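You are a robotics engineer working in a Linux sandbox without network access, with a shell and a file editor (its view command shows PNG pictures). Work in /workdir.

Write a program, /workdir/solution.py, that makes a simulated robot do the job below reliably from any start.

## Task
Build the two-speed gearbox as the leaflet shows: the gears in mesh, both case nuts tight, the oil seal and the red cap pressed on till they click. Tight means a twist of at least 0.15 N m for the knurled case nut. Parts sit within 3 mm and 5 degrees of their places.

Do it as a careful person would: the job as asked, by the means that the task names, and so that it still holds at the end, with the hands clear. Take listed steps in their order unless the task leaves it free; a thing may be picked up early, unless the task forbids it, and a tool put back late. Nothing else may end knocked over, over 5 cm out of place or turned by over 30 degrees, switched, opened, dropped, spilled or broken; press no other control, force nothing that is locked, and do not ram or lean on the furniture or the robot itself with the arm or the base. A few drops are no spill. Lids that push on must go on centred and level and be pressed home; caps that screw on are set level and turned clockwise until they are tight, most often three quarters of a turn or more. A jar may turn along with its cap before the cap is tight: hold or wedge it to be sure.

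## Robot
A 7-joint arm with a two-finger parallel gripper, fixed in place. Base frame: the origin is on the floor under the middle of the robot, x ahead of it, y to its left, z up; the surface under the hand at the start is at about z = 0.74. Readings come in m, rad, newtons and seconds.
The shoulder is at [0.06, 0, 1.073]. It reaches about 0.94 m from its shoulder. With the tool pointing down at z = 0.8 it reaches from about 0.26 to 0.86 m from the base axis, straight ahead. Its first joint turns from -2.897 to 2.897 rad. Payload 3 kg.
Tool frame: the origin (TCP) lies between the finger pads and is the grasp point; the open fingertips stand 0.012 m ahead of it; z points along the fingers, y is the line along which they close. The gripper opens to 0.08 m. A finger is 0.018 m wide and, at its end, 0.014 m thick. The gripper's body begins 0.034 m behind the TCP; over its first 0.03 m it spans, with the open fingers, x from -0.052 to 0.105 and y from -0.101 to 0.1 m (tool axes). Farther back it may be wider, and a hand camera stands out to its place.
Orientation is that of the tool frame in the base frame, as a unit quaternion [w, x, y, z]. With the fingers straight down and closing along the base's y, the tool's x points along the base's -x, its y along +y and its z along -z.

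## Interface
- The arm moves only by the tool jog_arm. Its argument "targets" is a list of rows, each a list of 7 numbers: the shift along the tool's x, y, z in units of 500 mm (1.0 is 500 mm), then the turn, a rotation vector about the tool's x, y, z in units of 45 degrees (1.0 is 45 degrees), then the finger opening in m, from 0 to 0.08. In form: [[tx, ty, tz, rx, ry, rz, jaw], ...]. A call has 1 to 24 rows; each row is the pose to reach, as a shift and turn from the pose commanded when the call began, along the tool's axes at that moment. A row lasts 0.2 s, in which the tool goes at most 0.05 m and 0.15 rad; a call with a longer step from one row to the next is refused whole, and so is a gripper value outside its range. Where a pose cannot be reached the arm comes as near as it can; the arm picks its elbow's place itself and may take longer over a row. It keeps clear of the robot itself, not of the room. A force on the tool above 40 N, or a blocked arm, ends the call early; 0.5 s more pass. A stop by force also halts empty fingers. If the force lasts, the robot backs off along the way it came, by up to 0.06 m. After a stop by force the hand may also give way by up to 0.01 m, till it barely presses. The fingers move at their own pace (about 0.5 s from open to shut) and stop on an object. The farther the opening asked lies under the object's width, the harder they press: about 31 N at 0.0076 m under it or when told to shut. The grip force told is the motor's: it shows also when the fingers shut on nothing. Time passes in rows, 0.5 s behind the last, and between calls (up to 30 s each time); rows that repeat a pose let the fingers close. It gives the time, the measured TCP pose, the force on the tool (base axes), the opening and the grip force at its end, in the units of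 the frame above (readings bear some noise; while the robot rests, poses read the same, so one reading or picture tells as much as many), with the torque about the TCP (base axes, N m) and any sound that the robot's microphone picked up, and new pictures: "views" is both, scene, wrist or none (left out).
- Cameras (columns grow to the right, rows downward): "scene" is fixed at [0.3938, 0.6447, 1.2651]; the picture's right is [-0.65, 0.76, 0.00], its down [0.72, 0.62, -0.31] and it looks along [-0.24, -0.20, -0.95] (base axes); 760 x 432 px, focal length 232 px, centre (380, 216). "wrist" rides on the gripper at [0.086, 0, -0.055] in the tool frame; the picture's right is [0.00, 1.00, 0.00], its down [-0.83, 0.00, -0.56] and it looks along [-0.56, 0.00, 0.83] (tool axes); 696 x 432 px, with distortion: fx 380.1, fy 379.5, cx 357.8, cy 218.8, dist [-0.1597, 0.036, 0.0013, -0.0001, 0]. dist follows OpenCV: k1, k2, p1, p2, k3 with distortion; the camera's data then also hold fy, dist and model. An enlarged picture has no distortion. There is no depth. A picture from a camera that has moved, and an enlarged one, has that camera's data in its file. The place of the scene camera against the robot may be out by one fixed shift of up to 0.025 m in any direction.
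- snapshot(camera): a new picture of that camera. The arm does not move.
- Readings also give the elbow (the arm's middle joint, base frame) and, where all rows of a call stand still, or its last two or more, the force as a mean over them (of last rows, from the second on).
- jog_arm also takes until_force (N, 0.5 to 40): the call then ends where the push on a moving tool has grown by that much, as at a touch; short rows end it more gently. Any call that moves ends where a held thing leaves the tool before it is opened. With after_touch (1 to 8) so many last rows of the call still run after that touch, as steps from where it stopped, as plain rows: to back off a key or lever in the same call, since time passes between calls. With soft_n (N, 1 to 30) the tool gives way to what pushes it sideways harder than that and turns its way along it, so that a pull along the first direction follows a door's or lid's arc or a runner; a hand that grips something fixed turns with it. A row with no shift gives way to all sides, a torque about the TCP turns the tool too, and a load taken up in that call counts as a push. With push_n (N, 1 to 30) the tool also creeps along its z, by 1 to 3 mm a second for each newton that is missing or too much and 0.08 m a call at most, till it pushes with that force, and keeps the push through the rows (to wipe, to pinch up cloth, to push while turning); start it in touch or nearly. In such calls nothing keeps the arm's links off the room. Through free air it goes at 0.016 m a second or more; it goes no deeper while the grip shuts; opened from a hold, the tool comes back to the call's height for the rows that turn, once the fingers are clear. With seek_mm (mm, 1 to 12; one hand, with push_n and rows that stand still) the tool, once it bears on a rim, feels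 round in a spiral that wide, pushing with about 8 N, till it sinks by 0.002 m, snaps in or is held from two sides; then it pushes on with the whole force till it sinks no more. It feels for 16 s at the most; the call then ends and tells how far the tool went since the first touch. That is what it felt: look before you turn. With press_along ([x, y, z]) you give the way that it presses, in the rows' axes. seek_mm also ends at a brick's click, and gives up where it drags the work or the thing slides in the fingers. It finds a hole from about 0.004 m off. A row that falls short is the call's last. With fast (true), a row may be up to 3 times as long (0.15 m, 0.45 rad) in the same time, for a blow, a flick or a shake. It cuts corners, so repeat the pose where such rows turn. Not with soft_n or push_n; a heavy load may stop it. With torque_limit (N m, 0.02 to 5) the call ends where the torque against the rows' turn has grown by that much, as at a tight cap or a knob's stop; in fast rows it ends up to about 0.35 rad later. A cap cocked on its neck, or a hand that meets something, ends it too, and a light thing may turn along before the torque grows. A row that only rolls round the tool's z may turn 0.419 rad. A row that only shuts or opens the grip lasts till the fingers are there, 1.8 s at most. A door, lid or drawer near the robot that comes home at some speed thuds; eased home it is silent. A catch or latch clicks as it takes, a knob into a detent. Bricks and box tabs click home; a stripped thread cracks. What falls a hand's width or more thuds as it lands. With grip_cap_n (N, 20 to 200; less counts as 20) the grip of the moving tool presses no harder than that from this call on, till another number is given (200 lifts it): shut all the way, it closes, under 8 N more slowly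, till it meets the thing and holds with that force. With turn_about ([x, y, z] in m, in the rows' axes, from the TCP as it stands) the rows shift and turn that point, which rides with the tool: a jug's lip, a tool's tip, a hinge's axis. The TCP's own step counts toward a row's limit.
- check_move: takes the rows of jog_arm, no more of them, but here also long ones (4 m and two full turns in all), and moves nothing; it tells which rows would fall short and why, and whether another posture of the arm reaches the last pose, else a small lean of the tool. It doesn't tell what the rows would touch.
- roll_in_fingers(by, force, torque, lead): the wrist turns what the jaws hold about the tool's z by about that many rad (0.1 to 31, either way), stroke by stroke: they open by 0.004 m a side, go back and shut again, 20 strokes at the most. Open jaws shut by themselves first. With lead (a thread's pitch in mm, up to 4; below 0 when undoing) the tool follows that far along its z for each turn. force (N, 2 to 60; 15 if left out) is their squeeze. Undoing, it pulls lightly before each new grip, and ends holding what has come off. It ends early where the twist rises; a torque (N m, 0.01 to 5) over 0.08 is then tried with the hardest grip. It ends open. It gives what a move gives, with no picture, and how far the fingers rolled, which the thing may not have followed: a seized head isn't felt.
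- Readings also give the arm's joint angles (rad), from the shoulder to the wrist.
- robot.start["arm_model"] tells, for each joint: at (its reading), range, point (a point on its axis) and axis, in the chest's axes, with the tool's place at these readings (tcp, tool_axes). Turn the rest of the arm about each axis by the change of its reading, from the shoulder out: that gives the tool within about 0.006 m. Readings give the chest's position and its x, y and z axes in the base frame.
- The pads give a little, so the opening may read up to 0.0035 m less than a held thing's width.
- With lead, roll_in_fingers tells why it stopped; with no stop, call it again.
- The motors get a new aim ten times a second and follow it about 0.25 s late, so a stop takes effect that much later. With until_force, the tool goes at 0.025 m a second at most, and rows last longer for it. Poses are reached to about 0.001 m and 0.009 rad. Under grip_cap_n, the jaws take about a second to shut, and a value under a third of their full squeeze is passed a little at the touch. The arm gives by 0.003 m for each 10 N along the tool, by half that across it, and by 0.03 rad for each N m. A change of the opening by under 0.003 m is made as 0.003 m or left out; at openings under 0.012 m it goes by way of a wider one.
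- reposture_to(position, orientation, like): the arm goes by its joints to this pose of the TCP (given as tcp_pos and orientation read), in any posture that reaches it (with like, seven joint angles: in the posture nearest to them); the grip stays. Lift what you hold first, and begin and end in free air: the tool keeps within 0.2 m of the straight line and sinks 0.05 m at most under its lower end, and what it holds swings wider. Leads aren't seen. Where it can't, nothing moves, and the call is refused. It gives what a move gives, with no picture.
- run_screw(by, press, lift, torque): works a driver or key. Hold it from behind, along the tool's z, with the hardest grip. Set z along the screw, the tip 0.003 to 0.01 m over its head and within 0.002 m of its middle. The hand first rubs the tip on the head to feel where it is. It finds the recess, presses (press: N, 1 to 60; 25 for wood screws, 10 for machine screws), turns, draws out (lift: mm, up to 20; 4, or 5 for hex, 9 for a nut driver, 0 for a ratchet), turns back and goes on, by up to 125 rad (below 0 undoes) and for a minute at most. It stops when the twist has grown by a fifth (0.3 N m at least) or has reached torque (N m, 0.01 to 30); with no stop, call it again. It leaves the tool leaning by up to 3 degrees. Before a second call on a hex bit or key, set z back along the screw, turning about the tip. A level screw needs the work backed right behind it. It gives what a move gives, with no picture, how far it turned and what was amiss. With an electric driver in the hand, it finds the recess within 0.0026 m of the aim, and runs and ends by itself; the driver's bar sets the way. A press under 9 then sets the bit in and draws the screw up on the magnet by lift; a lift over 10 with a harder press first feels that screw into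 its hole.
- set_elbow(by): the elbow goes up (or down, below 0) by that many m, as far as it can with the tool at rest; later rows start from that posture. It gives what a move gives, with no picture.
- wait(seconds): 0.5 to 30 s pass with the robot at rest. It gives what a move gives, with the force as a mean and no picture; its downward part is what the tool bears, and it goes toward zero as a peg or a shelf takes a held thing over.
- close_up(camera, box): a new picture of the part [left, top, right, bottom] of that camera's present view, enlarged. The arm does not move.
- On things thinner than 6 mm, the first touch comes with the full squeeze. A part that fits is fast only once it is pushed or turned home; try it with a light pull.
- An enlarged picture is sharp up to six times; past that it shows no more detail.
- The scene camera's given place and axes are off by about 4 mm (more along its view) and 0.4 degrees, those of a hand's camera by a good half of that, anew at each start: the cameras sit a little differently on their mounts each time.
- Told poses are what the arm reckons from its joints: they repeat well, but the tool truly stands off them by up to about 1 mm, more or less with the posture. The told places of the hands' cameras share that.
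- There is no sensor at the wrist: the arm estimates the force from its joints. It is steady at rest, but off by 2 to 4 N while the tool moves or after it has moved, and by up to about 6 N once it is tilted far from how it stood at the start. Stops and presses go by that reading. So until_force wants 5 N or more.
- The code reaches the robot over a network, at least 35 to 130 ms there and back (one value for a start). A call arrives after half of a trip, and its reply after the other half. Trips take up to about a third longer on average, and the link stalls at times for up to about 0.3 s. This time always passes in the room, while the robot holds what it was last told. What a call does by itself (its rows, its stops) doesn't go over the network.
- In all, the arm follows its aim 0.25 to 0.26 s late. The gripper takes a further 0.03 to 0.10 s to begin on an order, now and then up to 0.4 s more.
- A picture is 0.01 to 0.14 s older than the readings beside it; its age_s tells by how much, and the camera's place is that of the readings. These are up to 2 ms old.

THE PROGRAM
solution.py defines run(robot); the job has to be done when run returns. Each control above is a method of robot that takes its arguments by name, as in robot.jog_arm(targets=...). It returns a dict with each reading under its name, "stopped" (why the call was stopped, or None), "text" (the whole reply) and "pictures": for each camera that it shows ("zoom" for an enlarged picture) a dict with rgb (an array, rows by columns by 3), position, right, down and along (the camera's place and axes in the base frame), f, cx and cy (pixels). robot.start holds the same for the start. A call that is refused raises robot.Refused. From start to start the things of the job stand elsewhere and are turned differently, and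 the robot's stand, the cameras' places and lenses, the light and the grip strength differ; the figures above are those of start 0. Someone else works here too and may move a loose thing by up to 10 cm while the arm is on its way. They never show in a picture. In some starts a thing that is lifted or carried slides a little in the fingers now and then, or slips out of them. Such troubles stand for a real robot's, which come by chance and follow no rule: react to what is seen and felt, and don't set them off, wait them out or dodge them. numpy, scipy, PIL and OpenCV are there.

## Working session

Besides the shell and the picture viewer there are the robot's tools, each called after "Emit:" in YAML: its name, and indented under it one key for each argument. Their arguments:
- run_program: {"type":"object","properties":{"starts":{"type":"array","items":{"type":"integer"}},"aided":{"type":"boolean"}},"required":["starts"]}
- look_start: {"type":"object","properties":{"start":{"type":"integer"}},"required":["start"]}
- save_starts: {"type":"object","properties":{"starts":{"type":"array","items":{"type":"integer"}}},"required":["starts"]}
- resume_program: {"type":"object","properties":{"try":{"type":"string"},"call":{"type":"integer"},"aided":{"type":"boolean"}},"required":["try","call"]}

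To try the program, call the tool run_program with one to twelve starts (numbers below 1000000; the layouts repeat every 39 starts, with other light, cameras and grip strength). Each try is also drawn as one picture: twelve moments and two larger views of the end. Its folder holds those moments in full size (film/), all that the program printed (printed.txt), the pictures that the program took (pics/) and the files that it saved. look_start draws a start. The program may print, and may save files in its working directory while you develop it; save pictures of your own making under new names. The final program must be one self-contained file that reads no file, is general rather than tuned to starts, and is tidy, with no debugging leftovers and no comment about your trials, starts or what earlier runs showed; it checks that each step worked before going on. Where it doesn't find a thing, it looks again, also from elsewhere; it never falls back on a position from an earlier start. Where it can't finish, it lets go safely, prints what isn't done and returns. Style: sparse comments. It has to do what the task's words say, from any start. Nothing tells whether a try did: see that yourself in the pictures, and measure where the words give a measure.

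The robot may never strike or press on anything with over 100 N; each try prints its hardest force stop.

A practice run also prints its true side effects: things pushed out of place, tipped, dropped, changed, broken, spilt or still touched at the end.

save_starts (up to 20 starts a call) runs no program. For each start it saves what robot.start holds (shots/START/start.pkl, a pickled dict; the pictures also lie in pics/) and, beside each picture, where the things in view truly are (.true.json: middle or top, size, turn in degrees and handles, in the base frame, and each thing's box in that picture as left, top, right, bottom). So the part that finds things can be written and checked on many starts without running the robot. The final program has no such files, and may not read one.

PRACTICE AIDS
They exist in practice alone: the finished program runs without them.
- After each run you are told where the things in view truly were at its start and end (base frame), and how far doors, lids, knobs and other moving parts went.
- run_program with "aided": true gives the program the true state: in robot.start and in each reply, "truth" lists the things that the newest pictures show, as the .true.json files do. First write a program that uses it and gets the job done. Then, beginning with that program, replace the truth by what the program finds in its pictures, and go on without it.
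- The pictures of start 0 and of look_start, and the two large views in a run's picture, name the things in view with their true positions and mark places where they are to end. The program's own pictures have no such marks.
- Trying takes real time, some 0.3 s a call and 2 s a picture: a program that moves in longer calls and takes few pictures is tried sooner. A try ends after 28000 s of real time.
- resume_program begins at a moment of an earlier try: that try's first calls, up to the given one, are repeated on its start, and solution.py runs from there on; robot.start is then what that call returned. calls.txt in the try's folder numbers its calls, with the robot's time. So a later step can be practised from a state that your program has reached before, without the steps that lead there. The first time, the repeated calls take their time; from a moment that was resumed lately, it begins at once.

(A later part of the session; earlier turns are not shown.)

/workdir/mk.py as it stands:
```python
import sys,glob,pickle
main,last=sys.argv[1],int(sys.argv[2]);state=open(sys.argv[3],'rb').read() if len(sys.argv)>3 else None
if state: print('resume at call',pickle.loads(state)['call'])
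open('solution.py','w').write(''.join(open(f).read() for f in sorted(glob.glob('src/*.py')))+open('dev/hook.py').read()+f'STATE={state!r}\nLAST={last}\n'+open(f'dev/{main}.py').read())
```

```bash
cd /workdir && cat src/h_job.py
```

```text
# ---------------------------------------------------------------- handling things

HOVER = 72.0
OVER_ALL = TABLE + 130


class Bench:
    """What the robot knows of the bench, and how it looks at, fetches and puts down the parts there."""

    def __init__(self, robot):
        self.robot, self.arm = robot, Arm(robot)
        self.frame = self.leaflet = self.case = self.held = self.grip = None
        self.boards, self.loose, self.fitted, self.disproved, self.unreached = [], [], [], [], []
        self.wanted = [name for name, kind in KINDS.items() for _ in range(kind.count)]
        self.last_seen, self.chance, self.daring = {}, np.random.default_rng(0), 0.0

    def gearbox(self):
        return [self.case] + [Thing(part.name, self.case.pose @ part.pose) for part in self.fitted] if self.case else []

    def things(self, but=None):
        return [thing for thing in self.boards + [self.leaflet] + self.gearbox() + self.loose if thing and thing is not but]

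    def carried(self, tool=None):
        return Thing(self.held.name, (self.arm.tool if tool is None else tool) @ self.held.pose)

    def missing(self):
        """The wanted parts whose whereabouts are unknown."""
        names = list(self.wanted)
        for part in self.loose + [self.held] * bool(self.held):
            names.remove(part.name)
        return names

    def forget(self, place, radius):
        for part in [part for part in self.loose if norm((part.middle - place)[:2]) <= radius]:
            self.loose.remove(part)
            self.last_seen[part.name] = part.middle

    # ---- moving

    def move(self, *poses, **options):
        if not self.arm.follow(list(poses), **options):
            self.unreached += [] if self.arm.dropped else [poses[-1]]
            raise Trouble(self.arm.reply["stopped"] or "a pose is out of reach")

    def aloft(self, T):
        """A tool pose, raised if need be so that the hand and its load pass over what may stand there."""
        points = apply(T, hand_boxes(80)[2])
        points = np.vstack([points, self.carried(T).skin]) if self.held else points
        tops = [BOARD + 10 + SHAPES[name].height for name in self.missing()] + [part.skin[:, 2].max() for part in self.loose]
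        away = np.linalg.norm(points[:, :2] - self.case.pose[:2, 3], axis=1) if self.case else np.zeros(len(points))
        level = np.interp(away, (85, 150), (OVER_ALL, 14 + max(tops + [BOARD + 25])))
        return shifted(T, max(0.0, (level - points[:, 2]).max()) * UP)

    def travel(self, goal, opening=None):
        """To a pose in free air, over everything on the way."""
        start = self.arm.aim
        close = norm(goal[:2, 3] - start[:2, 3]) < 20 and norm(rotvec(inv(start) @ goal)) < 0.3
        if opening is not None and opening != self.arm.jaw:
            if self.aloft(start)[2, 3] > start[2, 3] + 1:
                self.move(self.aloft(start), rest=0)
            start, self.arm.jaw = self.arm.aim, opening
        if close:
            return self.move(goal, step=30)
        step = 34.0 if self.held else 46.0
        way, inner = [], min(390.0, *(norm((T[:3, 3] - SHOULDER)[:2]) for T in (start, goal)))
        for T in sweep(start, goal, step - 4):
            T = self.aloft(shifted(T, max(0.0, inner - norm((T[:3, 3] - SHOULDER)[:2])) * direction(azimuth(T[:3, 3]))))
            while self.leaflet and way and clearance(T, 80, [self.leaflet]) < 0:
                T = shifted(T, 10 * self.leaflet.pose[:3, 2])
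            way.append(T)
        self.move(*way, goal, step=step)

    def viewpoint(self, point, distance, slant, yaw=None):
        """A reachable, clear pose that looks at a point, about as asked."""
        options, roll = [], wrist_roll(self.arm.aim)
        for turn, lean in itertools.product(np.arange(24) * PI / 12, np.arange(0, 1.2, 0.1)):
            T = aimed_at(point, distance, turn, lean)
            if reachable(T, 695):
                effort = 0.2 * abs(wrist_roll(T) - roll) if yaw is None else abs(wrap(turn - yaw))
                options.append((3 * abs(lean - slant) + effort + self.doubt(T), T))
        for _, T in sorted(options, key=lambda option: option[0]):
            if clearance(T, 80, self.things(), 12) >= 12:
                return T
        raise Trouble("there is no place to look from")

    def doubt(self, T):
        """A cost for poses like those that the arm has failed to get to."""
        return sum(3.0 for U in self.unreached if norm(T[:3, 3] - U[:3, 3]) < 100 and norm(rotvec(inv(T) @ U)) < 0.35)

    # ---- looking

    def picture(self, point=None, half=0.0):
        """An enlarged wrist picture that shows half millimetres to each side of a point; the whole view without one."""
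        box = [0, 0, 696, 432]
        if point is not None:
            x, y, z = apply(inv(self.arm.tool @ CAMERA @ View.mount), point)
            centre = np.array([x, y]) / z
            centre = (358, 219) + 380 * centre * (1 - 0.16 * min(centre @ centre, 1) + 0.036 * min(centre @ centre, 1) ** 2)
            size = np.array([696, 432]) * np.clip(2 * 380 * half / z / 432, 1 / 6, 1)
            corner = np.clip(centre - size / 2, 0, (696, 432) - size)
            box = [int(v) for v in np.r_[corner, corner + size]]
        return View(self.robot.close_up(camera="wrist", box=box)["pictures"]["zoom"], self.arm.tool, self.arm.width)

    def look_round(self):
        """Finds the boards, the leaflet and the case, and learns where the camera sits on the hand."""
        green, places = plan_view([View(self.robot.start["pictures"]["scene"])], lambda view: view.tint("table"), TABLE)
        toward = azimuth(np.median(places[green > 0.6], 0) if (green > 0.6).any() else self.arm.tool[:3, 3])
        toward += 0.2 * self.daring * self.chance.uniform(-1, 1)
        views, bench = [], None
        for turns in ((0.35, -0.35), (0.0,), (-0.8, 0.8)):
            for turn in turns:
                self.travel(hand(SHOULDER + 450 * direction(toward + turn) + 127 * UP, toward + turn + PI, 0.22))
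                views.append(self.picture())
            if bench := read_bench(views):
                break
        else:
            raise Trouble("the bench is not to be seen")
        self.frame, self.boards, self.leaflet, near = bench
        self.travel(self.viewpoint(near + 30 * UP, 330, 0.1, azimuth(near) + PI))
        self.case = Thing("case", find_case(self.picture(near + 30 * UP, 125), near))
        views, middle = [], self.case.middle
        for turn, slant, distance in ((-1.3, 0.7, 220), (0, 0.2, 250), (1.4, 0.75, 290), (3, 0.5, 230)):
            self.travel(self.viewpoint(middle, distance, slant, azimuth(middle) + PI + turn))
            views.append(self.picture(middle, 80))
        self.case.pose = calibrate(self.case.shape, self.case.pose, views)
        score = support(self.case.shape, self.case.pose, views)
        note("calibrated", score, View.mount)
        if score < 0.4:
            self.case, View.mount = None, np.eye(4)
            raise Trouble("the case is not to be seen")
        self.survey(self.tiles(-60))

    def survey(self, places, slant=0.0):
        """Looks down on the places for the missing parts."""
        views = []
        for place in places:
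            self.travel(self.viewpoint(place, 390, slant), 80)
            views.append(self.picture(place, 122))
        if len(views) > 6:
            for board in self.boards:
                board.pose = fit(SHAPES["board"], board.pose, views, (5, 3, 1.5), (3, 3, 0.3, 0.002, 0.002, 0.01))
        found = take_stock(views, self.missing(), self.boards, [self.leaflet, self.case] + self.loose, self.disproved)
        note("survey", len(places), len(found), [(t.name, int(np.degrees(tilt(t.pose)))) for t in found if tilt(t.pose) > .05 or len(found) < 6], "missing", len(self.missing()) - len(found))
        self.loose += found

    def tiles(self, margin):
        corners = np.vstack([apply(inv(self.frame) @ board.pose, board.shape.points) for board in self.boards])
        low, high = corners.min(0)[:2] - margin, corners.max(0)[:2] + margin
        columns, rows = (np.linspace(a, b, 2 + int((b - a) / 225)) for a, b in zip(low, high))
        return [apply(self.frame, (x, y, 5)) for k, x in enumerate(columns) for y in rows[::1 - 2 * (k % 2)]]

    def find(self, name):
        """A loose part of that name; any that is missing is looked for, ever more widely."""
        searches = [(self.tiles(-60), 0.2), (self.tiles(40), 0.35), (self.tiles(130), 0.1)]
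        if name in self.last_seen:
            near = np.r_[self.last_seen[name][:2], BOARD]
            searches = [([near], 0.0), ([near + 110 * direction(k * PI / 2) for k in range(4)], 0.0)] + searches
        for places, slant in searches:
            for first in range(0, len(places), 6):
                if name in self.missing():
                    self.survey(places[first:first + 6], slant)
        known = [part for part in self.loose if part.name == name]
        if not known:
            raise Trouble(f"the {name} is not to be found")
        return min(known, key=lambda part: tilt(part.pose) + (0.1 + self.daring) * self.chance.random())

    def inspect(self, part):
        """Measures a loose part from close by; a part that isn't there is forgotten."""
        view = self.picture(part.middle, part.shape.extent + 16)
        again = refined(part, view, self.boards, 0.15 if tilt(part.pose) > 0.03 else 0.03)
        found = [(likeness(again, [view], self.boards), again), locate(part.name, view, part.middle, 12, self.boards, False)]
        if max(score for score, _ in found) < SURE + 0.05 or tilt(part.pose) > 0.1:
            found.append(locate(part.name, view, part.middle, 12, self.boards, True))
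        score, best = max(found, key=lambda pair: pair[0])
        note("inspect", part.name, score, view, best)
        if score < LIKELY:
            self.disproved.append(part)
            self.forget(part.middle, 0)
            return False
        part.pose = with_bore(best, view).pose
        return True

    def holding(self):
        return not self.arm.dropped and abs(self.arm.width - self.grip.width + 1) < 4.5

    def inspect_held(self):
        """Measures how the part sits in the fingers."""
        name, shape, kind = self.held.name, self.held.shape, KINDS[self.held.name]
        if not self.holding():
            raise Trouble(f"the {name} is not in the fingers")
        part = self.carried()
        view = self.picture(part.middle if shape.radius < 50 else None, shape.extent + 6)
        best = (0.0, part)
        for pitches, radius in (((0,), 3), ((0, -0.15, 0.15, -0.3, 0.3, -0.5, 0.5), 10)):
            turns = (0, -0.25, 0.25, 0.5) if 0 < kind.period < 2 else (0,)
            poses = [view.tool @ pose(rotation=rot([0, pitch, 0])) @ self.held.pose @ spin(turn * kind.period) for pitch in pitches for turn in turns]
            slack = (0.5, 0.35, 0.5, 0.01, 0.02, 0.08) if len(pitches) == 1 else (4, 0.5, 4, 0.03, 0.15, 0.1)
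            for T in poses[:1] + (search(view, shape, kind.colours, poses, radius)[:3] if shape.radius < 50 else []):
                thing = Thing(name, fit(shape, T, [view], (2, 1.2, 0.8, 0.5, 0.5), slack, view.tool))
                best = max(best, (support(shape, thing.pose, [view]) - 0.02 * (len(pitches) > 1), thing), key=lambda pair: pair[0])
            if best[0] > SURE + 0.1:
                break
        note("held", name, best[0], view, best[1], inv(self.held.pose) @ inv(view.tool) @ best[1].pose)
        if best[0] < LIKELY:
            raise Trouble(f"the {name} sits badly in the fingers")
        self.held.pose = inv(view.tool) @ with_bore(best[1], view).pose

    # ---- taking and leaving

    def best_grip(self, part, grips, worth):
        """The best of the grips that is clear and of use; worth gives a grip's further cost and purpose, or None."""
        things, options = self.things(but=part), []
        roll = wrist_roll(self.arm.aim)
        for grip in grips:
            tool = part.pose @ grip.local
            grip.cost += 0.12 * abs(wrist_roll(tool) - roll) + self.doubt(tool) + self.daring * self.chance.random()
        for grip in sorted(grips, key=lambda grip: grip.cost):
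            if options and grip.cost > min(option[0] for option in options):
                break
            if (grip := with_opening(grip, part, things, self.boards)) and (use := worth(grip)):
                options.append((grip.cost + use[0], grip, use[1]))
        return min(options, key=lambda option: option[0])[1:] if options else None

    def straight_grip(self, part, worth):
        """The best grip along a part's axis."""
        heights = (KINDS[part.name].tip + TIP,)
        return self.best_grip(part, list(grips_on(part, self.boards, (0,), heights)), worth) if tilt(part.pose) < 0.8 else None

    def hover(self, part, grip):
        tool = part.pose @ grip.local
        back = HOVER - max(0.0, apply(inv(tool), part.middle)[2]) + (25 if part.shape.radius > 50 else 0)
        for T in (tool @ pose((0, 0, -back)), shifted(tool, back * UP)):
            if reachable(T, 712) and clearance(T, 80, self.things()) > 4:
                return T
        return self.aloft(tool)

    def approach(self, goal, force, step=4.0):
        """The last stretch to a pose, with the arm's slack taken out; it ends early at a touch."""
        way, lag = unit(goal[:3, 3] - self.arm.aim[:3, 3]), self.arm.lag
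        return self.arm.follow([shifted(goal, lag - way * (lag @ way))], step, until_force=force, pressing=True)

    def clasp(self, part, grip):
        """Goes down round a part and shuts the fingers on it."""
        tool, self.arm.jaw = part.pose @ grip.local, grip.opening
        self.move(tool @ pose((0, 0, -min(40.0, 14 + part.shape.height))), step=20)
        arrived = self.approach(tool, 10)
        self.forget(part.middle, 0)
        if not arrived:
            self.unreached.append(tool)
            self.forget(part.middle, 110)
            raise Trouble(f"the fingers met something over the {part.name}")
        self.arm.grip(0)
        self.held, self.grip = Thing(part.name, inv(self.arm.tool) @ part.pose), grip
        note("gripped", part.name, self.arm.width, grip.width, self.arm.reply["gripper_force"])
        if not self.holding():
            self.let_go(grip.opening)
            raise Trouble(f"the fingers missed the {part.name}")

    def let_go(self, opening):
        """Opens the fingers and draws them straight up."""
        self.arm.grip(opening)
        self.last_seen[self.held.name], self.held = self.carried().middle, None
        self.move(*(shifted(self.arm.aim, up * UP) for up in (4, 9, 15, 30, 49)), rest=0)

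    def clear_spots(self, part):
        """Level places with room for a part and the fingers, best first."""
        cells = apply(self.frame, [(x, y, 0) for x in range(-420, 421, 20) for y in range(-260, 141, 20)])
        reach = np.linalg.norm((cells - SHOULDER)[:, :2], axis=1)
        others = np.vstack([thing.skin[::3] for thing in self.things(but=part) if thing.name != "leaflet"])
        others = others[others[:, 2] > BOARD + 1]
        room = np.min([np.linalg.norm(cells[:, None, :2] - some[:, :2], axis=2).min(1) for some in np.array_split(others, 20)], 0)
        rim = np.max([150 - np.abs(apply(inv(board.pose), cells)[:, :2]).max(1) for board in self.boards], 0)
        size = part.shape.radius
        cost = (np.maximum(0, size + 55 - room) / 10 + np.abs(reach - 520) / 120 + np.maximum(0, size + 35 - rim) / 15
                + np.linalg.norm(cells - part.middle, axis=1) / 400 + self.daring * self.chance.random(len(cells)))
        good = np.flatnonzero((rim > 0.6 * size + 10) & (room > size + 8) & (reach > 370))
        return [np.r_[cells[k, :2], BOARD] for k in good[np.argsort(cost[good])][:60:6]]

    def way_down(self, part, local, opening, spots, lean):
        """Where the tool sets a held part down with its axis leaning so far, after the cost; None if nowhere."""
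        things = self.things(but=part)
        for number, spot in enumerate(spots):
            options = []
            for side, yaw in itertools.product((1, -1)[:1 + (lean > 0)], np.arange(16) * PI / 8):
                tool = hand(spot, yaw)
                held = tool @ inv(local)
                turn = rot(side * lean * tool[:3, 1]) @ between(held[:3, 2], UP)
                tool = pose(spot, turn @ tool[:3, :3])
                points = apply(tool @ inv(local), part.shape.points)
                tool = shifted(tool, spot - np.r_[points[:, :2].mean(0), points[:, 2].min()])
                if tool[2, 2] < -0.55 and reachable(tool, 690):
                    slant = rotvec(between(-UP, tool[:3, 2]))
                    inward = np.cross(UP, slant) @ direction(azimuth(spot))
                    options.append((norm(slant) - 0.5 * inward + 0.1 * abs(wrist_roll(tool) - np.mean(ROLL_RANGE)) + self.doubt(tool), tool))
            for cost, tool in sorted(options, key=lambda option: option[0]):
                low = headroom(tool, opening, self.boards)
                if low > -1.5 and clearance(shifted(tool, max(0, 1 - low) * UP), opening, things) > 3:
                    return cost + 0.1 * number + 0.5 * max(0, 1 - low), shifted(tool, max(0, 1 - low) * UP)
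            if not options:
                break
        return None

    def restage(self, part):
        """A grip that lets a part be set down in the open and more upright, with the spots and the lean for that."""
        kind, spots = KINDS[part.name], self.clear_spots(part)
        low, high = kind.span
        heights = np.linspace(low + 1, high - 1, 5) if tilt(part.pose) > 0.8 else (kind.tip + TIP, low + 3 + TIP)
        grips = list(grips_on(part, self.boards, np.radians(np.arange(-180, 180, 7.5)), heights))
        topples = np.arctan2(2 * SHAPES[part.name].pieces[0].size.max() - 2, part.shape.height)
        leans = [lean for lean in (0.0, 0.2, 0.4) if lean < max(0.01, topples - 0.45) and (lean == 0 or part.shape.radius < 50)]
        leans = [PI / 2] if tilt(part.pose) > 2.1 else leans
        known = {}

        def worth(grip):
            key = tuple(np.round(np.r_[inv(grip.local)[::2, 2] * 30, inv(grip.local)[::2, 3]]))
            if key not in known:
                ways = ((lean, self.way_down(part, grip.local, grip.opening, spots[:4], lean)) for lean in leans)
                known[key] = next(((way[0] + 3 * (lean % (PI / 2)), (spots, lean)) for lean, way in ways if way), None)
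            return known[key]

        for grip in grips:
            grip.cost += 1.5 * angle_between((part.pose @ grip.local)[:3, 2], -UP)
        return self.best_grip(part, grips, worth)

    def set_down(self, spots, lean):
        """Puts the held part on a clear spot."""
        part, opening = self.carried(), min(80.0, self.grip.width + 9)
        for looked in (False, True):
            way = self.way_down(part, inv(self.held.pose), opening, spots, lean)
            if way is None:
                raise Trouble(f"there is no way to set the {part.name} down")
            self.travel(shifted(way[1], 40 * UP))
            if not looked:
                spots = sorted(spots, key=lambda spot: norm(spot - self.carried().middle))
                self.inspect_held()
        self.move(shifted(way[1], 7 * UP), step=15)
        self.approach(shifted(way[1], -0.3 * UP), 6, 1.5)
        part = self.carried()
        note("set down", part.name, np.degrees(tilt(part.pose)), np.degrees(tilt(self.arm.tool @ FLIP)))
        self.let_go(opening)
        self.loose.append(part)

    def put_aside(self):
        """Lowers whatever the fingers hold onto a clear spot, by feel."""
        part = self.carried()
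        spot = self.clear_spots(part)[0]
        tool = hand(spot + (TIP + 2) * UP, azimuth(spot) + PI + 0.8)
        tool = shifted(tool, (spot - self.carried(tool).middle) * (1, 1, 0))
        self.travel(shifted(tool, min(90.0, 2 * part.shape.extent + 10) * UP))
        self.approach(tool, 6, 2.0)
        self.let_go(min(80.0, self.arm.width + 15))

    def nudge(self, part):
        """Pushes a part that offers no grip toward open ground, with the shut fingers."""
        skin, things, options = part.skin[::4], self.things(but=part), []
        around = np.vstack([thing.skin for thing in things if thing.name != "leaflet"])
        around = around[(around[:, 2] > skin[:, 2].min() + 3) & (np.linalg.norm(around - part.middle, axis=1) < 160)]
        around = KDTree(np.vstack([around, part.middle + 200])[:, :2])
        for angle in np.arange(16) * PI / 8:
            way, stroke = direction(angle), 30.0
            room = [around.query((skin + share * stroke * way)[:, :2])[0].min() for share in (0, 0.2, 0.5, 1)]
            if min(room[1:]) < min(room[0], 3) - 0.5:
                continue
            for yaw, lean in itertools.product(angle + np.arange(4) * PI / 2, (0, 0.3, 0.6)):
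                tool = pose(part.middle, rot(lean * direction(azimuth(part.middle) - PI / 2)) @ hand((0, 0, 0), yaw)[:3, :3])
                tips = apply(tool, [(x, y, TIP) for x in (-9, 9) for y in (-14.5, 14.5)])
                tool = shifted(tool, (part.middle - tips.mean(0)) - way * (np.ptp(tips @ way) / 2 + 2 - ((skin - part.middle) @ way).min()))
                path = [shifted(tool, share * (stroke + 2) * way) for share in (0, 0.5, 1)]
                lift = 1.2 - min(headroom(T, 0, self.boards) for T in path)
                path = [shifted(T, max(lift, -3) * UP) for T in path]
                touching = skin[:, 2].max() - apply(path[0], hand_boxes(0)[2])[:, 2].min()
                if touching > 2.5 and all(reachable(T) for T in path):
                    cost = lean - min(room[-1], 35) / 10 + abs(norm((path[-1][:3, 3] - SHOULDER)[:2]) - 520) / 60 + self.doubt(path[0])
                    options.append((cost + self.daring * self.chance.random(), path))
        for _, path in sorted(options, key=lambda option: option[0]):
            if clearance(path[0], 0, [part]) > 0.5 and min(clearance(T, 0, things) for T in path) > 1:
                note("nudge", part.name, np.round(path[-1][:3, 3] - path[0][:3, 3]))
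                self.travel(shifted(path[0], 40 * UP), 0)
                if self.approach(path[0], 8):
                    self.arm.follow(path[1:], 3, until_force=12)
                self.forget(part.middle, 0)
                self.last_seen[part.name] = part.middle + self.arm.aim[:3, 3] - path[0][:3, 3]
                return self.move(blend(self.arm.aim, path[0], 0.1), shifted(self.arm.aim, 45 * UP), step=10)
        raise Trouble(f"there is no grip on the {part.name}")

    def fetch(self, name, worth):
        """Takes a part along its axis with a grip that worth accepts, after setting it upright or in the open if need be."""
        part, seen = None, False
        for _ in range(14):
            if part not in self.loose:
                part, seen = self.find(name), False
            plan = self.straight_grip(part, worth)
            grip, staging = (plan[0], None) if plan else self.restage(part) or (None, None)
            if grip is None and seen:
                self.nudge(part)
                continue
            hover = self.hover(part, grip) if grip else self.viewpoint(part.middle, 190, 0.4)
            if not seen or norm(hover[:3, 3] - self.arm.aim[:3, 3]) > 8 or norm(rotvec(inv(hover) @ self.arm.aim)) > 0.3:
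                self.travel(hover, 80)
                seen = self.inspect(part)
                continue
            self.clasp(part, grip)
            self.move(shifted(self.arm.aim, 16 * UP), step=5, rest=0)
            if plan:
                return
            self.set_down(*staging)
            part, seen = self.loose[-1], False
        raise Trouble(f"the {name} could not be taken")

    def free_hand(self):
        """Lifts the hand clear after a trouble; what is caught on the gearbox is let go rather than pulled at."""
        self.arm.follow([self.arm.tool])
        if self.held:
            low = self.aloft(self.arm.aim)[2, 3] > self.arm.aim[2, 3] + 25
            lost = self.arm.dropped or self.arm.width < 3 or (low and not self.holding())
            if lost or (low and not self.arm.follow([shifted(self.arm.aim, 25 * UP)], 2.5, until_force=12, pressing=True)):
                self.arm.follow([self.arm.tool])
                self.let_go(min(80.0, max(self.arm.width, self.grip.width * (self.arm.width > 3)) + 5))
        self.arm.follow([self.aloft(self.arm.aim)], 10)
```

```bash
cd /workdir && cat src/i_build.py; cat dev/hook.py dev/main1.py; cat dev/l.sh dev/t.sh
```

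```text
# ---------------------------------------------------------------- building

@dataclass
class Seat:
    """A part's place in the case frame."""
    name: str
    at: tuple
    z: float                # its foot when home
    entry: float            # its foot where it first comes to something
    drop: float = 0.0       # how far over its rest it may be let go
    keyed: str = ""         # the shaft whose flats it must match
    mate: str = ""          # the gear that it must mesh with
    sway: float = 0.0       # how far it is turned to and fro on its way in
    tight: bool = False
    proud: float = 0.0      # how far over home it rests till it is screwed or pressed down
    press: float = None     # the opening at which the fingertips press it on


STROKE, LEAD = 1.5, 0.3
SEATS = [
    *[Seat("bearing", at, 30, 35, 1, sway=0.25, tight=True) for at in (MAIN, LAY)],
    Seat("lay shaft", LAY, 31, 40, sway=0.12, tight=True), Seat("main shaft", MAIN, 31, 40, sway=0.12, tight=True),
    Seat("large gear", MAIN, 42, 113, 27, sway=0.04), Seat("pinion", LAY, 42, 88, 7, "lay shaft", "large gear", 0.02),
    Seat("spacer", LAY, 51, 88, 17, sway=0.06), Seat("selector ring", MAIN, 51, 113, 18, "main shaft", sway=0.02),
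    Seat("small brass gear", LAY, 63, 88, 5, "lay shaft", sway=0.02),
    Seat("large brass gear", MAIN, 63, 113, 5, mate="small brass gear", sway=0.02),
    Seat("washer", MAIN, 72, 113, 6),
    *[Seat("dowel", at, 34, 44, 3, sway=0.2, tight=True) for at in DOWEL_HOLES],
    Seat("gasket", (0, 0), 44, 113, 18), Seat("cover", (0, 0), 45.5, 113),
    *[Seat("nut", at, 81.5, 95, proud=7.5) for at in STUDS],
    Seat("seal", MAIN, 87.5, 113, 6, sway=0.06, proud=1.2, press=14.5),
    Seat("sprocket", MAIN, 97.2, 113, 2, "main shaft", sway=0.02),
    Seat("cap", MAIN, 104.8, 113, 6, sway=0.06, proud=1.2, press=0),
]


class Builder(Bench):
    """Fits the parts into the case."""

    def placed(self, name):
        return next(part for part in self.fitted if part.name == name)

    # ---- planning

    def turns(self, seat):
        """The turns about its axis, in the case frame, at which a part may enter its seat and go home."""
        if seat.name in ("gasket", "cover"):
            return [(0.0, 0.0)]
        period = KINDS[seat.name].period
        if seat.mate:
            mate, side = self.placed(seat.mate), PI * (seat.at == LAY)
            meshing = side + period / 2 - wrap(heading(mate.pose[:3, 0]) - side - PI, KINDS[mate.name].period) * period / KINDS[mate.name].period
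        if seat.keyed:
            entries = heading(self.placed(seat.keyed).pose[:3, 0]) + np.arange(6) * PI / 3
            return [(turn, turn + wrap(meshing - turn, period) if seat.mate else turn) for turn in entries]
        return [(turn, turn) for turn in (meshing + np.arange(round(2 * PI / period)) * period if seat.mate else np.arange(24) * PI / 12)]

    def tool_at(self, seat, z, turn, local=None):
        part = self.case.pose @ pose((*seat.at, z), spin(turn))
        return part @ (inv(self.held.pose) if local is None else local)

    def way_in(self, seat, local, width, turns, known):
        """The best way to bring a part held so into its seat: its cost, then its two turns and the height to let go at."""
        options, things, rest = [], self.gearbox() + [self.leaflet] + self.loose, seat.z + seat.proud
        for first, last in turns:
            tools = [self.tool_at(seat, rest, turn, local) for turn in (first, last, last - seat.sway, last + seat.sway)]
            if not all(reachable(shifted(T, up * UP)) for T in tools for up in (0, 80)) or np.ptp([wrist_roll(T) for T in tools]) > 2:
                continue
            key = tuple(np.round(np.r_[tools[1][:3, 3] * 0.5, tools[1][:3, 0] * 14]))
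            if key not in known:
                drops = np.linspace(0, seat.drop, 1 + int(np.ceil(seat.drop / 1.5)))
                states = [(tools[1], width + 5), (tools[2], width - 1.5), (tools[3], width - 1.5)]
                gaps = ((drop, min(clearance(shifted(T, drop * UP), opening, things, 3.0) for T, opening in states)) for drop in drops)
                known[key] = next(((drop, gap) for drop, gap in gaps if gap > min(0.9, 0.2 + drop)), None)
            if known[key]:
                drop, gap = known[key]
                roll = wrist_roll(tools[1])
                cost = 0.2 * drop + 0.6 * (3 - gap) + 4 * abs(last - first) + 2 * max(0, 0.3 - min(roll - ROLL_RANGE[0], ROLL_RANGE[1] - roll))
                options.append((cost + 0.1 * abs(roll - wrist_roll(self.arm.aim)) + self.doubt(tools[0]), (first, last, rest + drop)))
        return min(options, key=lambda option: option[0], default=None)

    # ---- looking

    def inspect_case(self, radius=20.0, expected=()):
        """Measures the case anew from where the hand is; tells whether it shows."""
        shape, old = self.case.shape, pose((*self.case.pose[:2, 3], TABLE), spin(heading(self.case.pose[:3, 0])))
        view = self.picture(apply(old, (0, 0, 40)), 55 + radius)
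        load = [self.carried(view.tool)] if self.held else []

        def fitted(T):
            blockers = [Thing(part.name, T @ part.pose) for part in [*self.fitted, *expected]] + load
            T = fit(shape, T, [view], (3, 2, 1.2, 0.8, 0.6), (3, 3, 0.4, 0.001, 0.001, 0.03), blockers=blockers)
            return support(shape, T, [view], blockers), T

        found = [fitted(old)]
        if found[0][0] < 0.5:
            turns = [old @ spin(turn) for turn in np.arange(-radius, radius + 1, 10) / 200]
            found += [fitted(T) for T in search(view, shape, ("grey", "blue"), turns, radius)[:3]]
        score, T = max(found, key=lambda pair: pair[0])
        note("case", "", score, view, Thing(self.case.name, T), inv(old) @ T)
        if score > 0.38:
            self.case.pose = T
        return score > 0.38

    def look_at(self, part, yaw):
        """Goes to look at a part's place on the case, which is searched for from farther off if it has moved."""
        for _ in range(3):
            self.travel(self.viewpoint(apply(self.case.pose, part.middle), 190, 0.6, yaw), 80)
            if self.inspect_case(20.0, [part]):
                return
            yaw = self.chance.uniform(-PI, PI)
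            self.travel(self.viewpoint(self.case.middle, 380, 0.1, yaw))
            self.inspect_case(120.0, [part])
        raise Trouble("the case is not to be seen")

    def inspect_fitted(self, part, rises=(0,)):
        """Measures a part on the gearbox that may stand higher by one of the rises: its likeness and its pose there."""
        kind, home = KINDS[part.name], self.case.pose @ part.pose
        view = self.picture(apply(home, part.shape.middle + np.mean(rises) * UP), part.shape.extent + 4 + np.ptp(rises) / 2)
        blockers = [thing for thing, own in zip(self.gearbox(), [None] + self.fitted) if own is not part]
        blockers += [self.carried(view.tool)] if self.held else []
        turns = np.arange(kind.phases + 2) * kind.period / (kind.phases + 2) if 0 < kind.period < 2 else (0,)
        guesses = [home @ pose(rise * UP, spin(turn)) for rise in rises for turn in turns]
        guesses = sorted(guesses, key=lambda T: -support(part.shape, T, [view], blockers))[:4] + guesses[:1]
        found = [fit(part.shape, T, [view], (1.5, 1, 0.7, 0.5), (0.4, 0.4, 0.7, 0.02, 0.02, 0.1), blockers=blockers) for T in guesses]
        score, T = max(((support(part.shape, T, [view], blockers), T) for T in found), key=lambda pair: pair[0])
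        note("fitted", part.name, score, view, Thing(part.name, T), inv(self.case.pose) @ T)
        return score, inv(self.case.pose) @ T

    def on_seat(self, seat, turn):
        """The part, in the case frame, if it sits in or over its seat; turn is how it was let go there, if it was."""
        if self.held or seat.name not in self.missing() or norm((self.last_seen.get(seat.name, np.zeros(3)) - self.case.middle)[:2]) > 130:
            return None
        home = Thing(seat.name, pose((*seat.at, seat.z), spin(turn or 0.0)))
        outward = heading(self.case.pose[:3, :3] @ home.middle)
        for yaw, reach in ((None, seat.drop + seat.proud + 6), (outward, seat.entry - seat.z + 2), (outward + 2, seat.entry - seat.z + 2)):
            self.look_at(home, yaw)
            score, T = self.inspect_fitted(home, np.arange(0, reach, 2.0))
            if score > (0.52 if turn is None else 0.42):
                return Thing(seat.name, T)
        return None

    # ---- putting in

    def line_up(self, seat):
        """Holds the part over its seat and measures both; returns the way in."""
        over = max([seat.entry + 6] + [thing.skin[:, 2].max() - TABLE - 30 for thing in self.gearbox()])
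        for looked in (False, True):
            way = self.way_in(seat, inv(self.held.pose), self.grip.width, self.turns(seat), {})
            if way is None:
                raise Trouble(f"the {seat.name} sits badly in the fingers")
            self.travel(self.tool_at(seat, over, way[1][0]))
            if not looked:
                self.inspect_held()
                if not self.inspect_case():
                    self.travel(shifted(self.arm.aim, 150 * UP))
                    self.inspect_case(120.0)
                    raise Trouble("the case is not where it was")
                for part in (self.placed(name) for name in (seat.keyed, seat.mate) if name):
                    score, T = self.inspect_fitted(part)
                    part.pose = pose(part.pose[:3, 3], spin(heading(T[:3, 0]))) if score > LIKELY else part.pose
        return way[1]

    def foot(self):
        return apply(inv(self.case.pose), self.carried().pose[:3, 3])[2]

    def work_down(self, seat, z, turn, aside, sway, rows, force):
        """Lowers the held part toward z, turning it to and fro so that it finds its way; rows more are spent there."""
        heights = np.r_[np.arange(self.foot() - 1.5, z, -1.5), np.full(rows, z)]
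        turns = turn + sway * np.sin(np.arange(len(heights))[::-1] * min(PI / 2, 0.13 / max(sway, 0.01)))
        poses = [shifted(self.tool_at(seat, *row), aside) for row in zip(heights, turns)]
        self.arm.follow(poses, until_force=force, pressing=True)
        note("lower", seat.name, z, self.foot(), np.round(aside, 1), self.arm.reply["ft_force"], self.arm.width)
        if not self.holding():
            raise Trouble(f"the {seat.name} has left the fingers")

    def lower(self, seat, z, turn, enough):
        """Works the held part down toward z till its foot is low enough; where it meets a rim, it feels round for the way in."""
        slack, wide = self.arm.lag * (1, 1, 0), max(seat.sway, 0.1 * bool(seat.keyed or seat.mate))
        offsets = [np.zeros(3)] * 2 + [r * direction(k * PI / 2 + r) for r in (0.8, 1.6) for k in range(4)]
        for number, offset in enumerate(offsets):
            if offset.any():
                self.move(shifted(self.arm.tool, 2.5 * UP), shifted(self.tool_at(seat, self.foot() + 2.5, turn), slack + offset), step=3)
            self.work_down(seat, z - 0.3, turn, slack + offset, *((wide, 12) if number else (seat.sway, 1)), 10)
            if self.foot() < enough:
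                return slack + offset
        raise Trouble(f"the {seat.name} does not go in")

    def insert(self, seat, first, last, low):
        """Lowers the held part into its seat and lets it go; returns its turn there."""
        if last != first and self.foot() > 66:
            self.lower(seat, 66, first, 67.5)
            self.move(self.tool_at(seat, 66, last))
        if seat.tight:
            aside = self.lower(seat, seat.entry - 3.5, last, seat.entry - 1.2) if self.foot() > seat.entry - 1.2 else np.zeros(3)
            for _ in range(2):
                self.work_down(seat, low - 3, last, aside, seat.sway, 14, 20)
                if self.foot() < low + 0.8:
                    break
        else:
            self.lower(seat, low, last, low + (2.2 if seat.proud else 1.3))
        self.let_go(self.grip.width + 5)
        return last

    def install(self, seat):
        if not self.held:
            known, turns = {}, self.turns(seat)
            self.fetch(seat.name, lambda grip: self.way_in(seat, grip.local, grip.width, turns, known))
        way = self.line_up(seat)
        self.move(self.tool_at(seat, seat.entry + 3, way[0]), step=10)
        return self.insert(seat, *way)

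    # ---- making fast

    def reseat(self, seat, part):
        """Takes hold of a part that stands too high and works it down."""
        known, turns = {}, [min(self.turns(seat), key=lambda pair: abs(wrap(pair[0] - heading(part.pose[:3, 0]))))]
        part = Thing(part.name, self.case.pose @ part.pose)
        plan = self.straight_grip(part, lambda grip: self.way_in(seat, grip.local, grip.width, turns, known))
        if plan is None:
            raise Trouble(f"there is no grip on the {seat.name}")
        self.travel(self.hover(part, plan[0]))
        self.clasp(part, plan[0])
        return self.insert(seat, *plan[1])

    def press(self, seat, part, step):
        """Presses a part home with the fingertips till it clicks; longer steps press harder before the arm stops."""
        tips = apply(self.case.pose, (*seat.at, part.pose[2, 3] + part.shape.height))
        touch = hand(tips + TIP * UP, lean_and_yaw(self.arm.aim)[1])
        self.travel(shifted(touch, 25 * UP), seat.press)
        self.approach(shifted(touch, 2 * UP), 8)
        for depth in np.arange(2 * step, part.pose[2, 3] - seat.z + 14 + 4 * step, 2 * step):
            if self.arm.clicked or not self.arm.follow([shifted(touch, -depth * UP)], step, pressing=True):
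                break
            note("press", seat.name, depth, self.arm.tool[2, 3] - touch[2, 3], self.arm.reply["ft_force"])
        self.move(shifted(touch, 25 * UP), step=8, rest=0)

    def screw_down(self, seat, part):
        """Turns a nut down stroke by stroke; returns the twist that it bears in the last strokes."""
        middle, rise = apply(self.case.pose, (*seat.at, seat.z + 7 + TIP)), part.pose[2, 3] - seat.z
        sides = [hand(middle, heading(self.case.pose[:3, 0]) + side) for side in (0, PI)]
        start = min(sides, key=lambda T: abs(wrist_roll(T) - np.mean(ROLL_RANGE))) @ spin(-STROKE / 2)
        self.travel(shifted(start, 32 * UP), 28)
        if not self.approach(start, 10):
            raise Trouble("the fingers met something over the nut")
        start, twists = self.arm.aim, []
        self.arm.grip(0)
        if abs(self.arm.width - 21) > 3:
            raise Trouble("the fingers missed the nut")
        for count in range(max(6, int(rise / LEAD) - 1)):
            push = 2.0 * (count < 2 and rise > 4)
            stroke = [shifted(start, -push * UP) @ spin(STROKE * k / 4) for k in (1, 2, 3, 4, 4, 4, 4)]
            if count:
                self.arm.send([blend(self.arm.aim, start, k / 4) for k in (0, 1, 2, 3, 4, 4, 4)], jaws=[27] * 6 + [0])
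            self.arm.send(stroke, pressing=True)
            twists.append(self.arm.reply["wrist_torque"][2])
        note("strokes", rise, twists)
        self.arm.grip(28)
        self.move(shifted(self.arm.aim, 32 * UP), step=10, rest=0)
        return float(np.mean(twists[-3:]))

    def fit_in(self, seat):
        """Brings a part into its seat and makes it fast, looking after each step."""
        turn, efforts, troubles, twist = None, 0, 0, 0.0
        self.arm.clicked, self.daring, self.unreached = False, 0.0, []
        while troubles < 8 and efforts < 6:
            try:
                part = self.on_seat(seat, turn)
                if part is None:
                    troubles, turn = troubles + (turn is not None), None
                    turn = self.install(seat)
                    continue
                rise, efforts = part.pose[2, 3] - seat.z, efforts + 1
                if seat.name == "nut" and (rise > 1.2 or twist < 0.15 and efforts < 5):
                    twist = self.screw_down(seat, part) * (rise < 1.2)
                elif seat.press is not None and (rise > 2.2 or not self.arm.clicked):
                    self.press(seat, part, 1.0 + efforts)
                elif rise > (1.3 if seat.tight and efforts < 3 else 2.4):
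                    turn = self.reseat(seat, part)
                else:
                    return self.record(seat, part)
            except Trouble as trouble:
                note("TROUBLE", trouble)
                troubles += 1
                self.daring = 0.4 * (troubles - 1)
                self.recover(keep=troubles % 2)
        raise Trouble(f"the {seat.name} is not fitted")

    def record(self, seat, part):
        self.wanted.remove(seat.name)
        self.last_seen.pop(seat.name)
        self.fitted.append(Thing(seat.name, pose((*seat.at, seat.z), spin(heading(part.pose[:3, 0])))))
        if seat.name == "cover":
            self.case, self.fitted = Thing("closed case", self.case.pose), [self.placed("main shaft")]

    def recover(self, keep):
        """Lifts the hand clear after a trouble and puts down what it holds, unless that is to be kept and well held."""
        for way in ("upright", "by feel", "by feel"):
            try:
                self.free_hand()
                if self.held and not (keep and self.holding()):
                    if way == "upright":
                        self.set_down(self.clear_spots(self.carried()), 0.0)
                    else:
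                        self.put_aside()
                return
            except Trouble as trouble:
                note("TROUBLE in recover", trouble)
                keep = False


import pickle,time
LOG=[];CALLS=[0]
def note(what,*a):
    out=[]
    for x in a:
        if isinstance(x,(View,Thing)): continue
        if isinstance(x,np.ndarray) and x.shape==(4,4): out.append('%s %s'%(" ".join("%.2f"%u for u in x[:3,3]),"| "+" ".join("%.1f"%u for u in np.degrees(rotvec(x)))))
        elif isinstance(x,(float,np.floating)): out.append('%.2f'%x)
        else: out.append(str(x))
    v=[x for x in a if isinstance(x,View)];t=[x for x in a if isinstance(x,Thing)]
    if v and t:
        if what=='inspect': out.append('%s tilt %.0f'%(np.round(t[0].middle,1),np.degrees(tilt(t[0].pose))))
        w=copy.copy(v[0]);w.rgb=cv2.imencode('.jpg',w.rgb,[1,97])[1];w.log=None;w.tensors={};w.tints=None
        LOG.append(dict(what=what,view=w.__dict__,name=t[0].name,pose=t[0].pose.copy(),mount=View.mount.copy(),cast=View.cast.copy(),call=CALLS[0],text=' '.join(out)))
    LINES.append('%d %s%s %s'%(CALLS[0],what,'#%d'%(len(LOG)-1) if v else '',' '.join(out)))
LINES=[];JOINTS=[]
class Counted:
    def __init__(s,r): s.r=r;s.start=r.start;s.Refused=r.Refused
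    def __getattr__(s,n):
        f=getattr(s.r,n)
        def g(**k):
            CALLS[0]+=1;r=f(**k)
            if 'joint angles' in r: JOINTS.append([CALLS[0]]+list(r['joint angles'])+list(r['tcp_pos'])+list(r['orientation']))
            x=[l for l in r["text"].splitlines() if any(w in l.lower() for w in("sound","heard","click","thud","crack","reach","slid","left"))];st=str(r.get("stopped")).replace("the force on the tool changed by as much as was asked; the commanded pose now lies on the row's line, as far along as the tool got","touch")
            if x or (r.get('stopped') and n!='check_move'): LINES.append('%d   [%s] %s'%(CALLS[0],n,' | '.join(x+[st])[:260]))
            return r
        return g
def save(job,k):
    P=lambda t:(t.name,t.pose)
    pickle.dump(dict(frame=job.frame,leaflet=P(job.leaflet),case=P(job.case),boards=[P(t) for t in job.boards],loose=[P(t) for t in job.loose],fitted=[P(t) for t in job.fitted],wanted=job.wanted,aim=job.arm.aim,jaw=job.arm.jaw,mount=View.mount,cast=View.cast,last_seen=job.last_seen,k=k,call=CALLS[0]),open('state%02d.pkl'%k,'wb'))
    LINES.append('%d ==== state %d %s t=%.0f cpu=%.0f'%(CALLS[0],k,SEATS[k].name if k<len(SEATS) else '',job.arm.reply['time_s'],time.process_time()))
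def load(job,d):
    job.frame=d['frame'];job.leaflet=Thing(*d['leaflet']);job.case=Thing(*d['case']);job.wanted=d['wanted'];job.last_seen=d.get('last_seen',{})
    job.boards,job.loose,job.fitted=([Thing(*t) for t in d[k]] for k in('boards','loose','fitted'))
    job.arm.aim,job.arm.jaw,View.mount,View.cast=d['aim'],d['jaw'],d['mount'],d['cast'];CALLS[0]=d['call']
def finish():
    import resource;LINES.insert(0,'rss %d'%(resource.getrusage(0).ru_maxrss/1e3));np.save('joints.npy',np.array(JOINTS))
    pickle.dump(LOG,open('log.pkl','wb'));open('lines.txt','w').write('\n'.join(LINES)+'\n')
def run(robot):
    import traceback
    job=Builder(Counted(robot));k0=0
    try:
        if STATE: d=pickle.loads(STATE);load(job,d);k0=d['k']
        else: job.look_round()
        for k in range(k0,LAST):
            save(job,k);job.fit_in(SEATS[k])
        save(job,LAST)
    except Exception: LINES.append(traceback.format_exc()[-900:])
    finish();print(LINES[-1][-100:].strip().splitlines()[-1],'|',[l.split(' ',2)[2][:45] for l in LINES if 'TROUBLE' in l][:6])
#!/bin/bash
# l.sh BATCH START
cut -c1-${W:-120} /workdir/runs/$1_start$2/lines.txt | grep -v '\[jog_arm\] stopped in row [0-9]*: touch$'
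#!/bin/bash
# t.sh BATCH START [before] [after] [max]: the log round each trouble
/workdir/dev/l.sh $1 $2 | grep -v "case#.* 0\.[4-9]" | grep -v "\[jog_arm\] stopped.*left the tool" | grep -m${5:-4} -B${3:-3} -A${4:-2} TROUBLE
```

```bash
cd /workdir && cp -r src bak/src_02 && python3 mk.py main1 20 && python3 -c "import ast;ast.parse(open('solution.py').read())"
```

```text
(no output)
```

Emit:
run_program:
  starts: [1,3,7,8]

```text
start 1: the program ran to its end; ended at 6 s after 4 calls; force stops 0; side effects: none; picture: runs/029_start1/film.png
truly, at the start (base frame, m): gearbox case middle [0.447, 0.368, 0.787], turned -113.0 degrees; ball bearing middle [0.263, 0.48, 0.754], turned 171.0 degrees; ball bearing middle [0.277, 0.404, 0.754], turned -148.0 degrees; long main shaft middle [0.289, 0.546, 0.791], turned -41.0 degrees; short lay shaft middle [0.387, 0.704, 0.777], turned -83.0 degrees; large gear middle [0.52, 0.152, 0.753], turned -43.0 degrees; small pinion middle [0.653, 0.045, 0.753], turned -117.0 degrees; black selector ring middle [0.699, 0.362, 0.753], turned -98.0 degrees; bronze spacer middle [0.545, 0.1, 0.755], turned 141.0 degrees; large brass gear middle [0.624, 0.329, 0.753], turned -163.0 degrees; small brass gear middle [0.815, 0.14, 0.752], turned 4.0 degrees; thrust washer middle [0.7, 0.141, 0.758], turned -43.0 degrees; green case gasket middle [0.176, 0.595, 0.758], turned -41.0 degrees; gearbox cover middle [0.29, 0.79, 0.771], turned -78.0 degrees; chain sprocket middle [0.828, 0.235, 0.753], turned 136.0 degrees; knurled case nut middle [0.442, 0.57, 0.755], turned 138.0 degrees
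truly, at the end (base frame, m): gearbox case middle [0.447, 0.368, 0.787], turned -113.0 degrees; ball bearing middle [0.263, 0.48, 0.754], turned 171.0 degrees; ball bearing middle [0.277, 0.404, 0.754], turned -148.0 degrees; long main shaft middle [0.289, 0.546, 0.791], turned -41.0 degrees; short lay shaft middle [0.387, 0.704, 0.777], turned -83.0 degrees; large gear middle [0.52, 0.152, 0.753], turned -43.0 degrees; small pinion middle [0.653, 0.045, 0.753], turned -117.0 degrees; black selector ring middle [0.699, 0.362, 0.753], turned -98.0 degrees; bronze spacer middle [0.545, 0.1, 0.755], turned 141.0 degrees; large brass gear middle [0.624, 0.329, 0.753], turned -163.0 degrees; small brass gear middle [0.815, 0.14, 0.752], turned 4.0 degrees; thrust washer middle [0.7, 0.141, 0.758], turned -43.0 degrees; brass dowel middle [0.35, 0.641, 0.76], turned -29.0 degrees; green case gasket middle [0.176, 0.595, 0.758], turned -41.0 degrees; gearbox cover middle [0.29, 0.79, 0.771], turned -78.0 degrees; chain sprocket middle [0.828, 0.235, 0.753], turned 136.0 degrees
-215:Assertion failed) total >= 0 && (depth == CV_32F || depth == CV_32S) in function 'convexHull' | []

start 3: the program ran to its end; ended at 8 s after 4 calls; force stops 0; side effects: none; picture: runs/029_start3/film.png
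truly, at the start (base frame, m): gearbox case middle [0.169, 0.594, 0.787], turned 0.0 degrees; ball bearing middle [0.022, 0.456, 0.753], turned 135.0 degrees; ball bearing middle [-0.056, 0.557, 0.754], turned 117.0 degrees; long main shaft middle [-0.086, 0.47, 0.791], turned -10.0 degrees; short lay shaft middle [0.011, 0.567, 0.777], turned 70.0 degrees; large gear middle [0.357, 0.395, 0.753], turned -23.0 degrees; small pinion middle [0.468, 0.376, 0.753], turned 33.0 degrees; black selector ring middle [0.573, 0.519, 0.755], turned 26.0 degrees; bronze spacer middle [0.489, 0.494, 0.755], turned 132.0 degrees; large brass gear middle [0.52, 0.586, 0.753], turned -127.0 degrees; small brass gear middle [0.526, 0.437, 0.753], turned 27.0 degrees; thrust washer middle [0.527, 0.523, 0.758], turned 4.0 degrees; brass dowel middle [0.024, 0.637, 0.76], turned -87.0 degrees; green case gasket middle [-0.208, 0.454, 0.758], turned -10.0 degrees; gearbox cover middle [-0.229, 0.606, 0.773], turned -135.0 degrees; chain sprocket middle [0.338, 0.601, 0.753], turned 16.0 degrees
truly, at the end (base frame, m): gearbox case middle [0.169, 0.594, 0.787], turned 0.0 degrees; ball bearing middle [0.022, 0.456, 0.753], turned 135.0 degrees; ball bearing middle [-0.056, 0.557, 0.754], turned 117.0 degrees; long main shaft middle [-0.086, 0.47, 0.791], turned -10.0 degrees; short lay shaft middle [0.011, 0.567, 0.777], turned 70.0 degrees; large gear middle [0.357, 0.395, 0.753], turned -23.0 degrees; small pinion middle [0.468, 0.376, 0.753], turned 33.0 degrees; black selector ring middle [0.573, 0.519, 0.755], turned 26.0 degrees; bronze spacer middle [0.489, 0.494, 0.755], turned 132.0 degrees; large brass gear middle [0.52, 0.586, 0.753], turned -127.0 degrees; small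 brass gear middle [0.526, 0.437, 0.753], turned 27.0 degrees; thrust washer middle [0.527, 0.523, 0.758], turned 4.0 degrees; brass dowel middle [0.024, 0.637, 0.76], turned -87.0 degrees; brass dowel middle [-0.108, 0.658, 0.76], turned 11.0 degrees; green case gasket middle [-0.208, 0.454, 0.758], turned -10.0 degrees; gearbox cover middle [-0.229, 0.606, 0.773], turned -135.0 degrees
-215:Assertion failed) total >= 0 && (depth == CV_32F || depth == CV_32S) in function 'convexHull' | []

start 7: the program ran to its end; ended at 6 s after 4 calls; force stops 0; side effects: none; picture: runs/029_start7/film.png
truly, at the start (base frame, m): gearbox case middle [0.478, -0.106, 0.787], turned 90.0 degrees; ball bearing middle [0.608, 0.043, 0.754], turned -92.0 degrees; ball bearing middle [0.471, 0.027, 0.753], turned -142.0 degrees; long main shaft middle [0.487, 0.136, 0.791], turned -90.0 degrees; short lay shaft middle [0.668, 0.055, 0.777], turned -1.0 degrees; large gear middle [0.359, -0.269, 0.752], turned -23.0 degrees; small pinion middle [0.64, -0.399, 0.753], turned 159.0 degrees; black selector ring middle [0.596, -0.514, 0.755], turned -94.0 degrees; large brass gear middle [0.51, -0.268, 0.753], turned -90.0 degrees; small brass gear middle [0.359, -0.413, 0.751], turned -39.0 degrees; thrust washer middle [0.51, -0.438, 0.758], turned -90.0 degrees; brass dowel middle [0.373, 0.146, 0.76], turned 129.0 degrees; brass dowel middle [0.662, 0.123, 0.76], turned -88.0 degrees; green case gasket middle [0.45, 0.253, 0.758], turned -90.0 degrees; gearbox cover middle [0.663, 0.262, 0.773], turned 165.0 degrees; chain sprocket middle [0.583, -0.29, 0.753], turned 146.0 degrees
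truly, at the end (base frame, m): gearbox case middle [0.478, -0.106, 0.787], turned 90.0 degrees; ball bearing middle [0.608, 0.043, 0.754], turned -92.0 degrees; ball bearing middle [0.471, 0.027, 0.753], turned -142.0 degrees; long main shaft middle [0.487, 0.136, 0.791], turned -90.0 degrees; short lay shaft middle [0.668, 0.055, 0.777], turned -1.0 degrees; large gear middle [0.359, -0.269, 0.752], turned -23.0 degrees; small pinion middle [0.64, -0.399, 0.753], turned 159.0 degrees; black selector ring middle [0.596, -0.514, 0.755], turned -94.0 degrees; bronze spacer middle [0.419, -0.528, 0.75], turned 15.0 degrees; large brass gear middle [0.51, -0.268, 0.753], turned -90.0 degrees; small brass gear middle [0.359, -0.413, 0.751], turned -39.0 degrees; thrust washer middle [0.51, -0.438, 0.758], turned -90.0 degrees; brass dowel middle [0.373, 0.146, 0.76], turned 129.0 degrees; brass dowel middle [0.662, 0.123, 0.76], turned -88.0 degrees; green case gasket middle [0.45, 0.253, 0.758], turned -90.0 degrees; gearbox cover middle [0.663, 0.262, 0.773], turned 165.0 degrees
-215:Assertion failed) total >= 0 && (depth == CV_32F || depth == CV_32S) in function 'convexHull' | []

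start 8: the program ran to its end; ended at 6 s after 4 calls; force stops 0; side effects: none; picture: runs/029_start8/film.png
truly, at the start (base frame, m): gearbox case middle [0.555, -0.253, 0.787], turned -90.0 degrees; ball bearing middle [0.403, -0.065, 0.754], turned -15.0 degrees; ball bearing middle [0.356, -0.093, 0.754], turned -50.0 degrees; long main shaft middle [0.468, -0.028, 0.791], turned -91.0 degrees; short lay shaft middle [0.364, -0.14, 0.768], turned -99.0 degrees; large gear middle [0.442, -0.452, 0.753], turned -150.0 degrees; small pinion middle [0.367, -0.46, 0.75], turned 111.0 degrees; black selector ring middle [0.602, -0.369, 0.755], turned 5.0 degrees; bronze spacer middle [0.438, -0.541, 0.755], turned 68.0 degrees; large brass gear middle [0.659, -0.641, 0.753], turned 166.0 degrees; small brass gear middle [0.668, -0.471, 0.753], turned -61.0 degrees; thrust washer middle [0.535, -0.59, 0.758], turned -85.0 degrees; brass dowel middle [0.507, 0.151, 0.76], turned -64.0 degrees; brass dowel middle [0.428, -0.113, 0.76], turned -142.0 degrees; green case gasket middle [0.432, 0.089, 0.758], turned -91.0 degrees; gearbox cover middle [0.579, 0.088, 0.773], turned -91.0 degrees
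truly, at the end (base frame, m): gearbox case middle [0.555, -0.253, 0.787], turned -90.0 degrees; ball bearing middle [0.403, -0.065, 0.754], turned -15.0 degrees; ball bearing middle [0.356, -0.093, 0.754], turned -50.0 degrees; long main shaft middle [0.468, -0.028, 0.791], turned -91.0 degrees; short lay shaft middle [0.364, -0.14, 0.768], turned -99.0 degrees; large gear middle [0.442, -0.452, 0.753], turned -150.0 degrees; small pinion middle [0.367, -0.46, 0.75], turned 111.0 degrees; black selector ring middle [0.602, -0.369, 0.755], turned 5.0 degrees; bronze spacer middle [0.438, -0.541, 0.755], turned 68.0 degrees; large brass gear middle [0.659, -0.641, 0.753], turned 166.0 degrees; small brass gear middle [0.668, -0.471, 0.753], turned -61.0 degrees; thrust washer middle [0.535, -0.59, 0.758], turned -85.0 degrees; brass dowel middle [0.507, 0.151, 0.76], turned -64.0 degrees; brass dowel middle [0.428, -0.113, 0.76], turned -142.0 degrees; green case gasket middle [0.432, 0.089, 0.758], turned -91.0 degrees; gearbox cover middle [0.579, 0.088, 0.773], turned -91.0 degrees
-215:Assertion failed) total >= 0 && (depth == CV_32F || depth == CV_32S) in function 'convexHull' | []
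```

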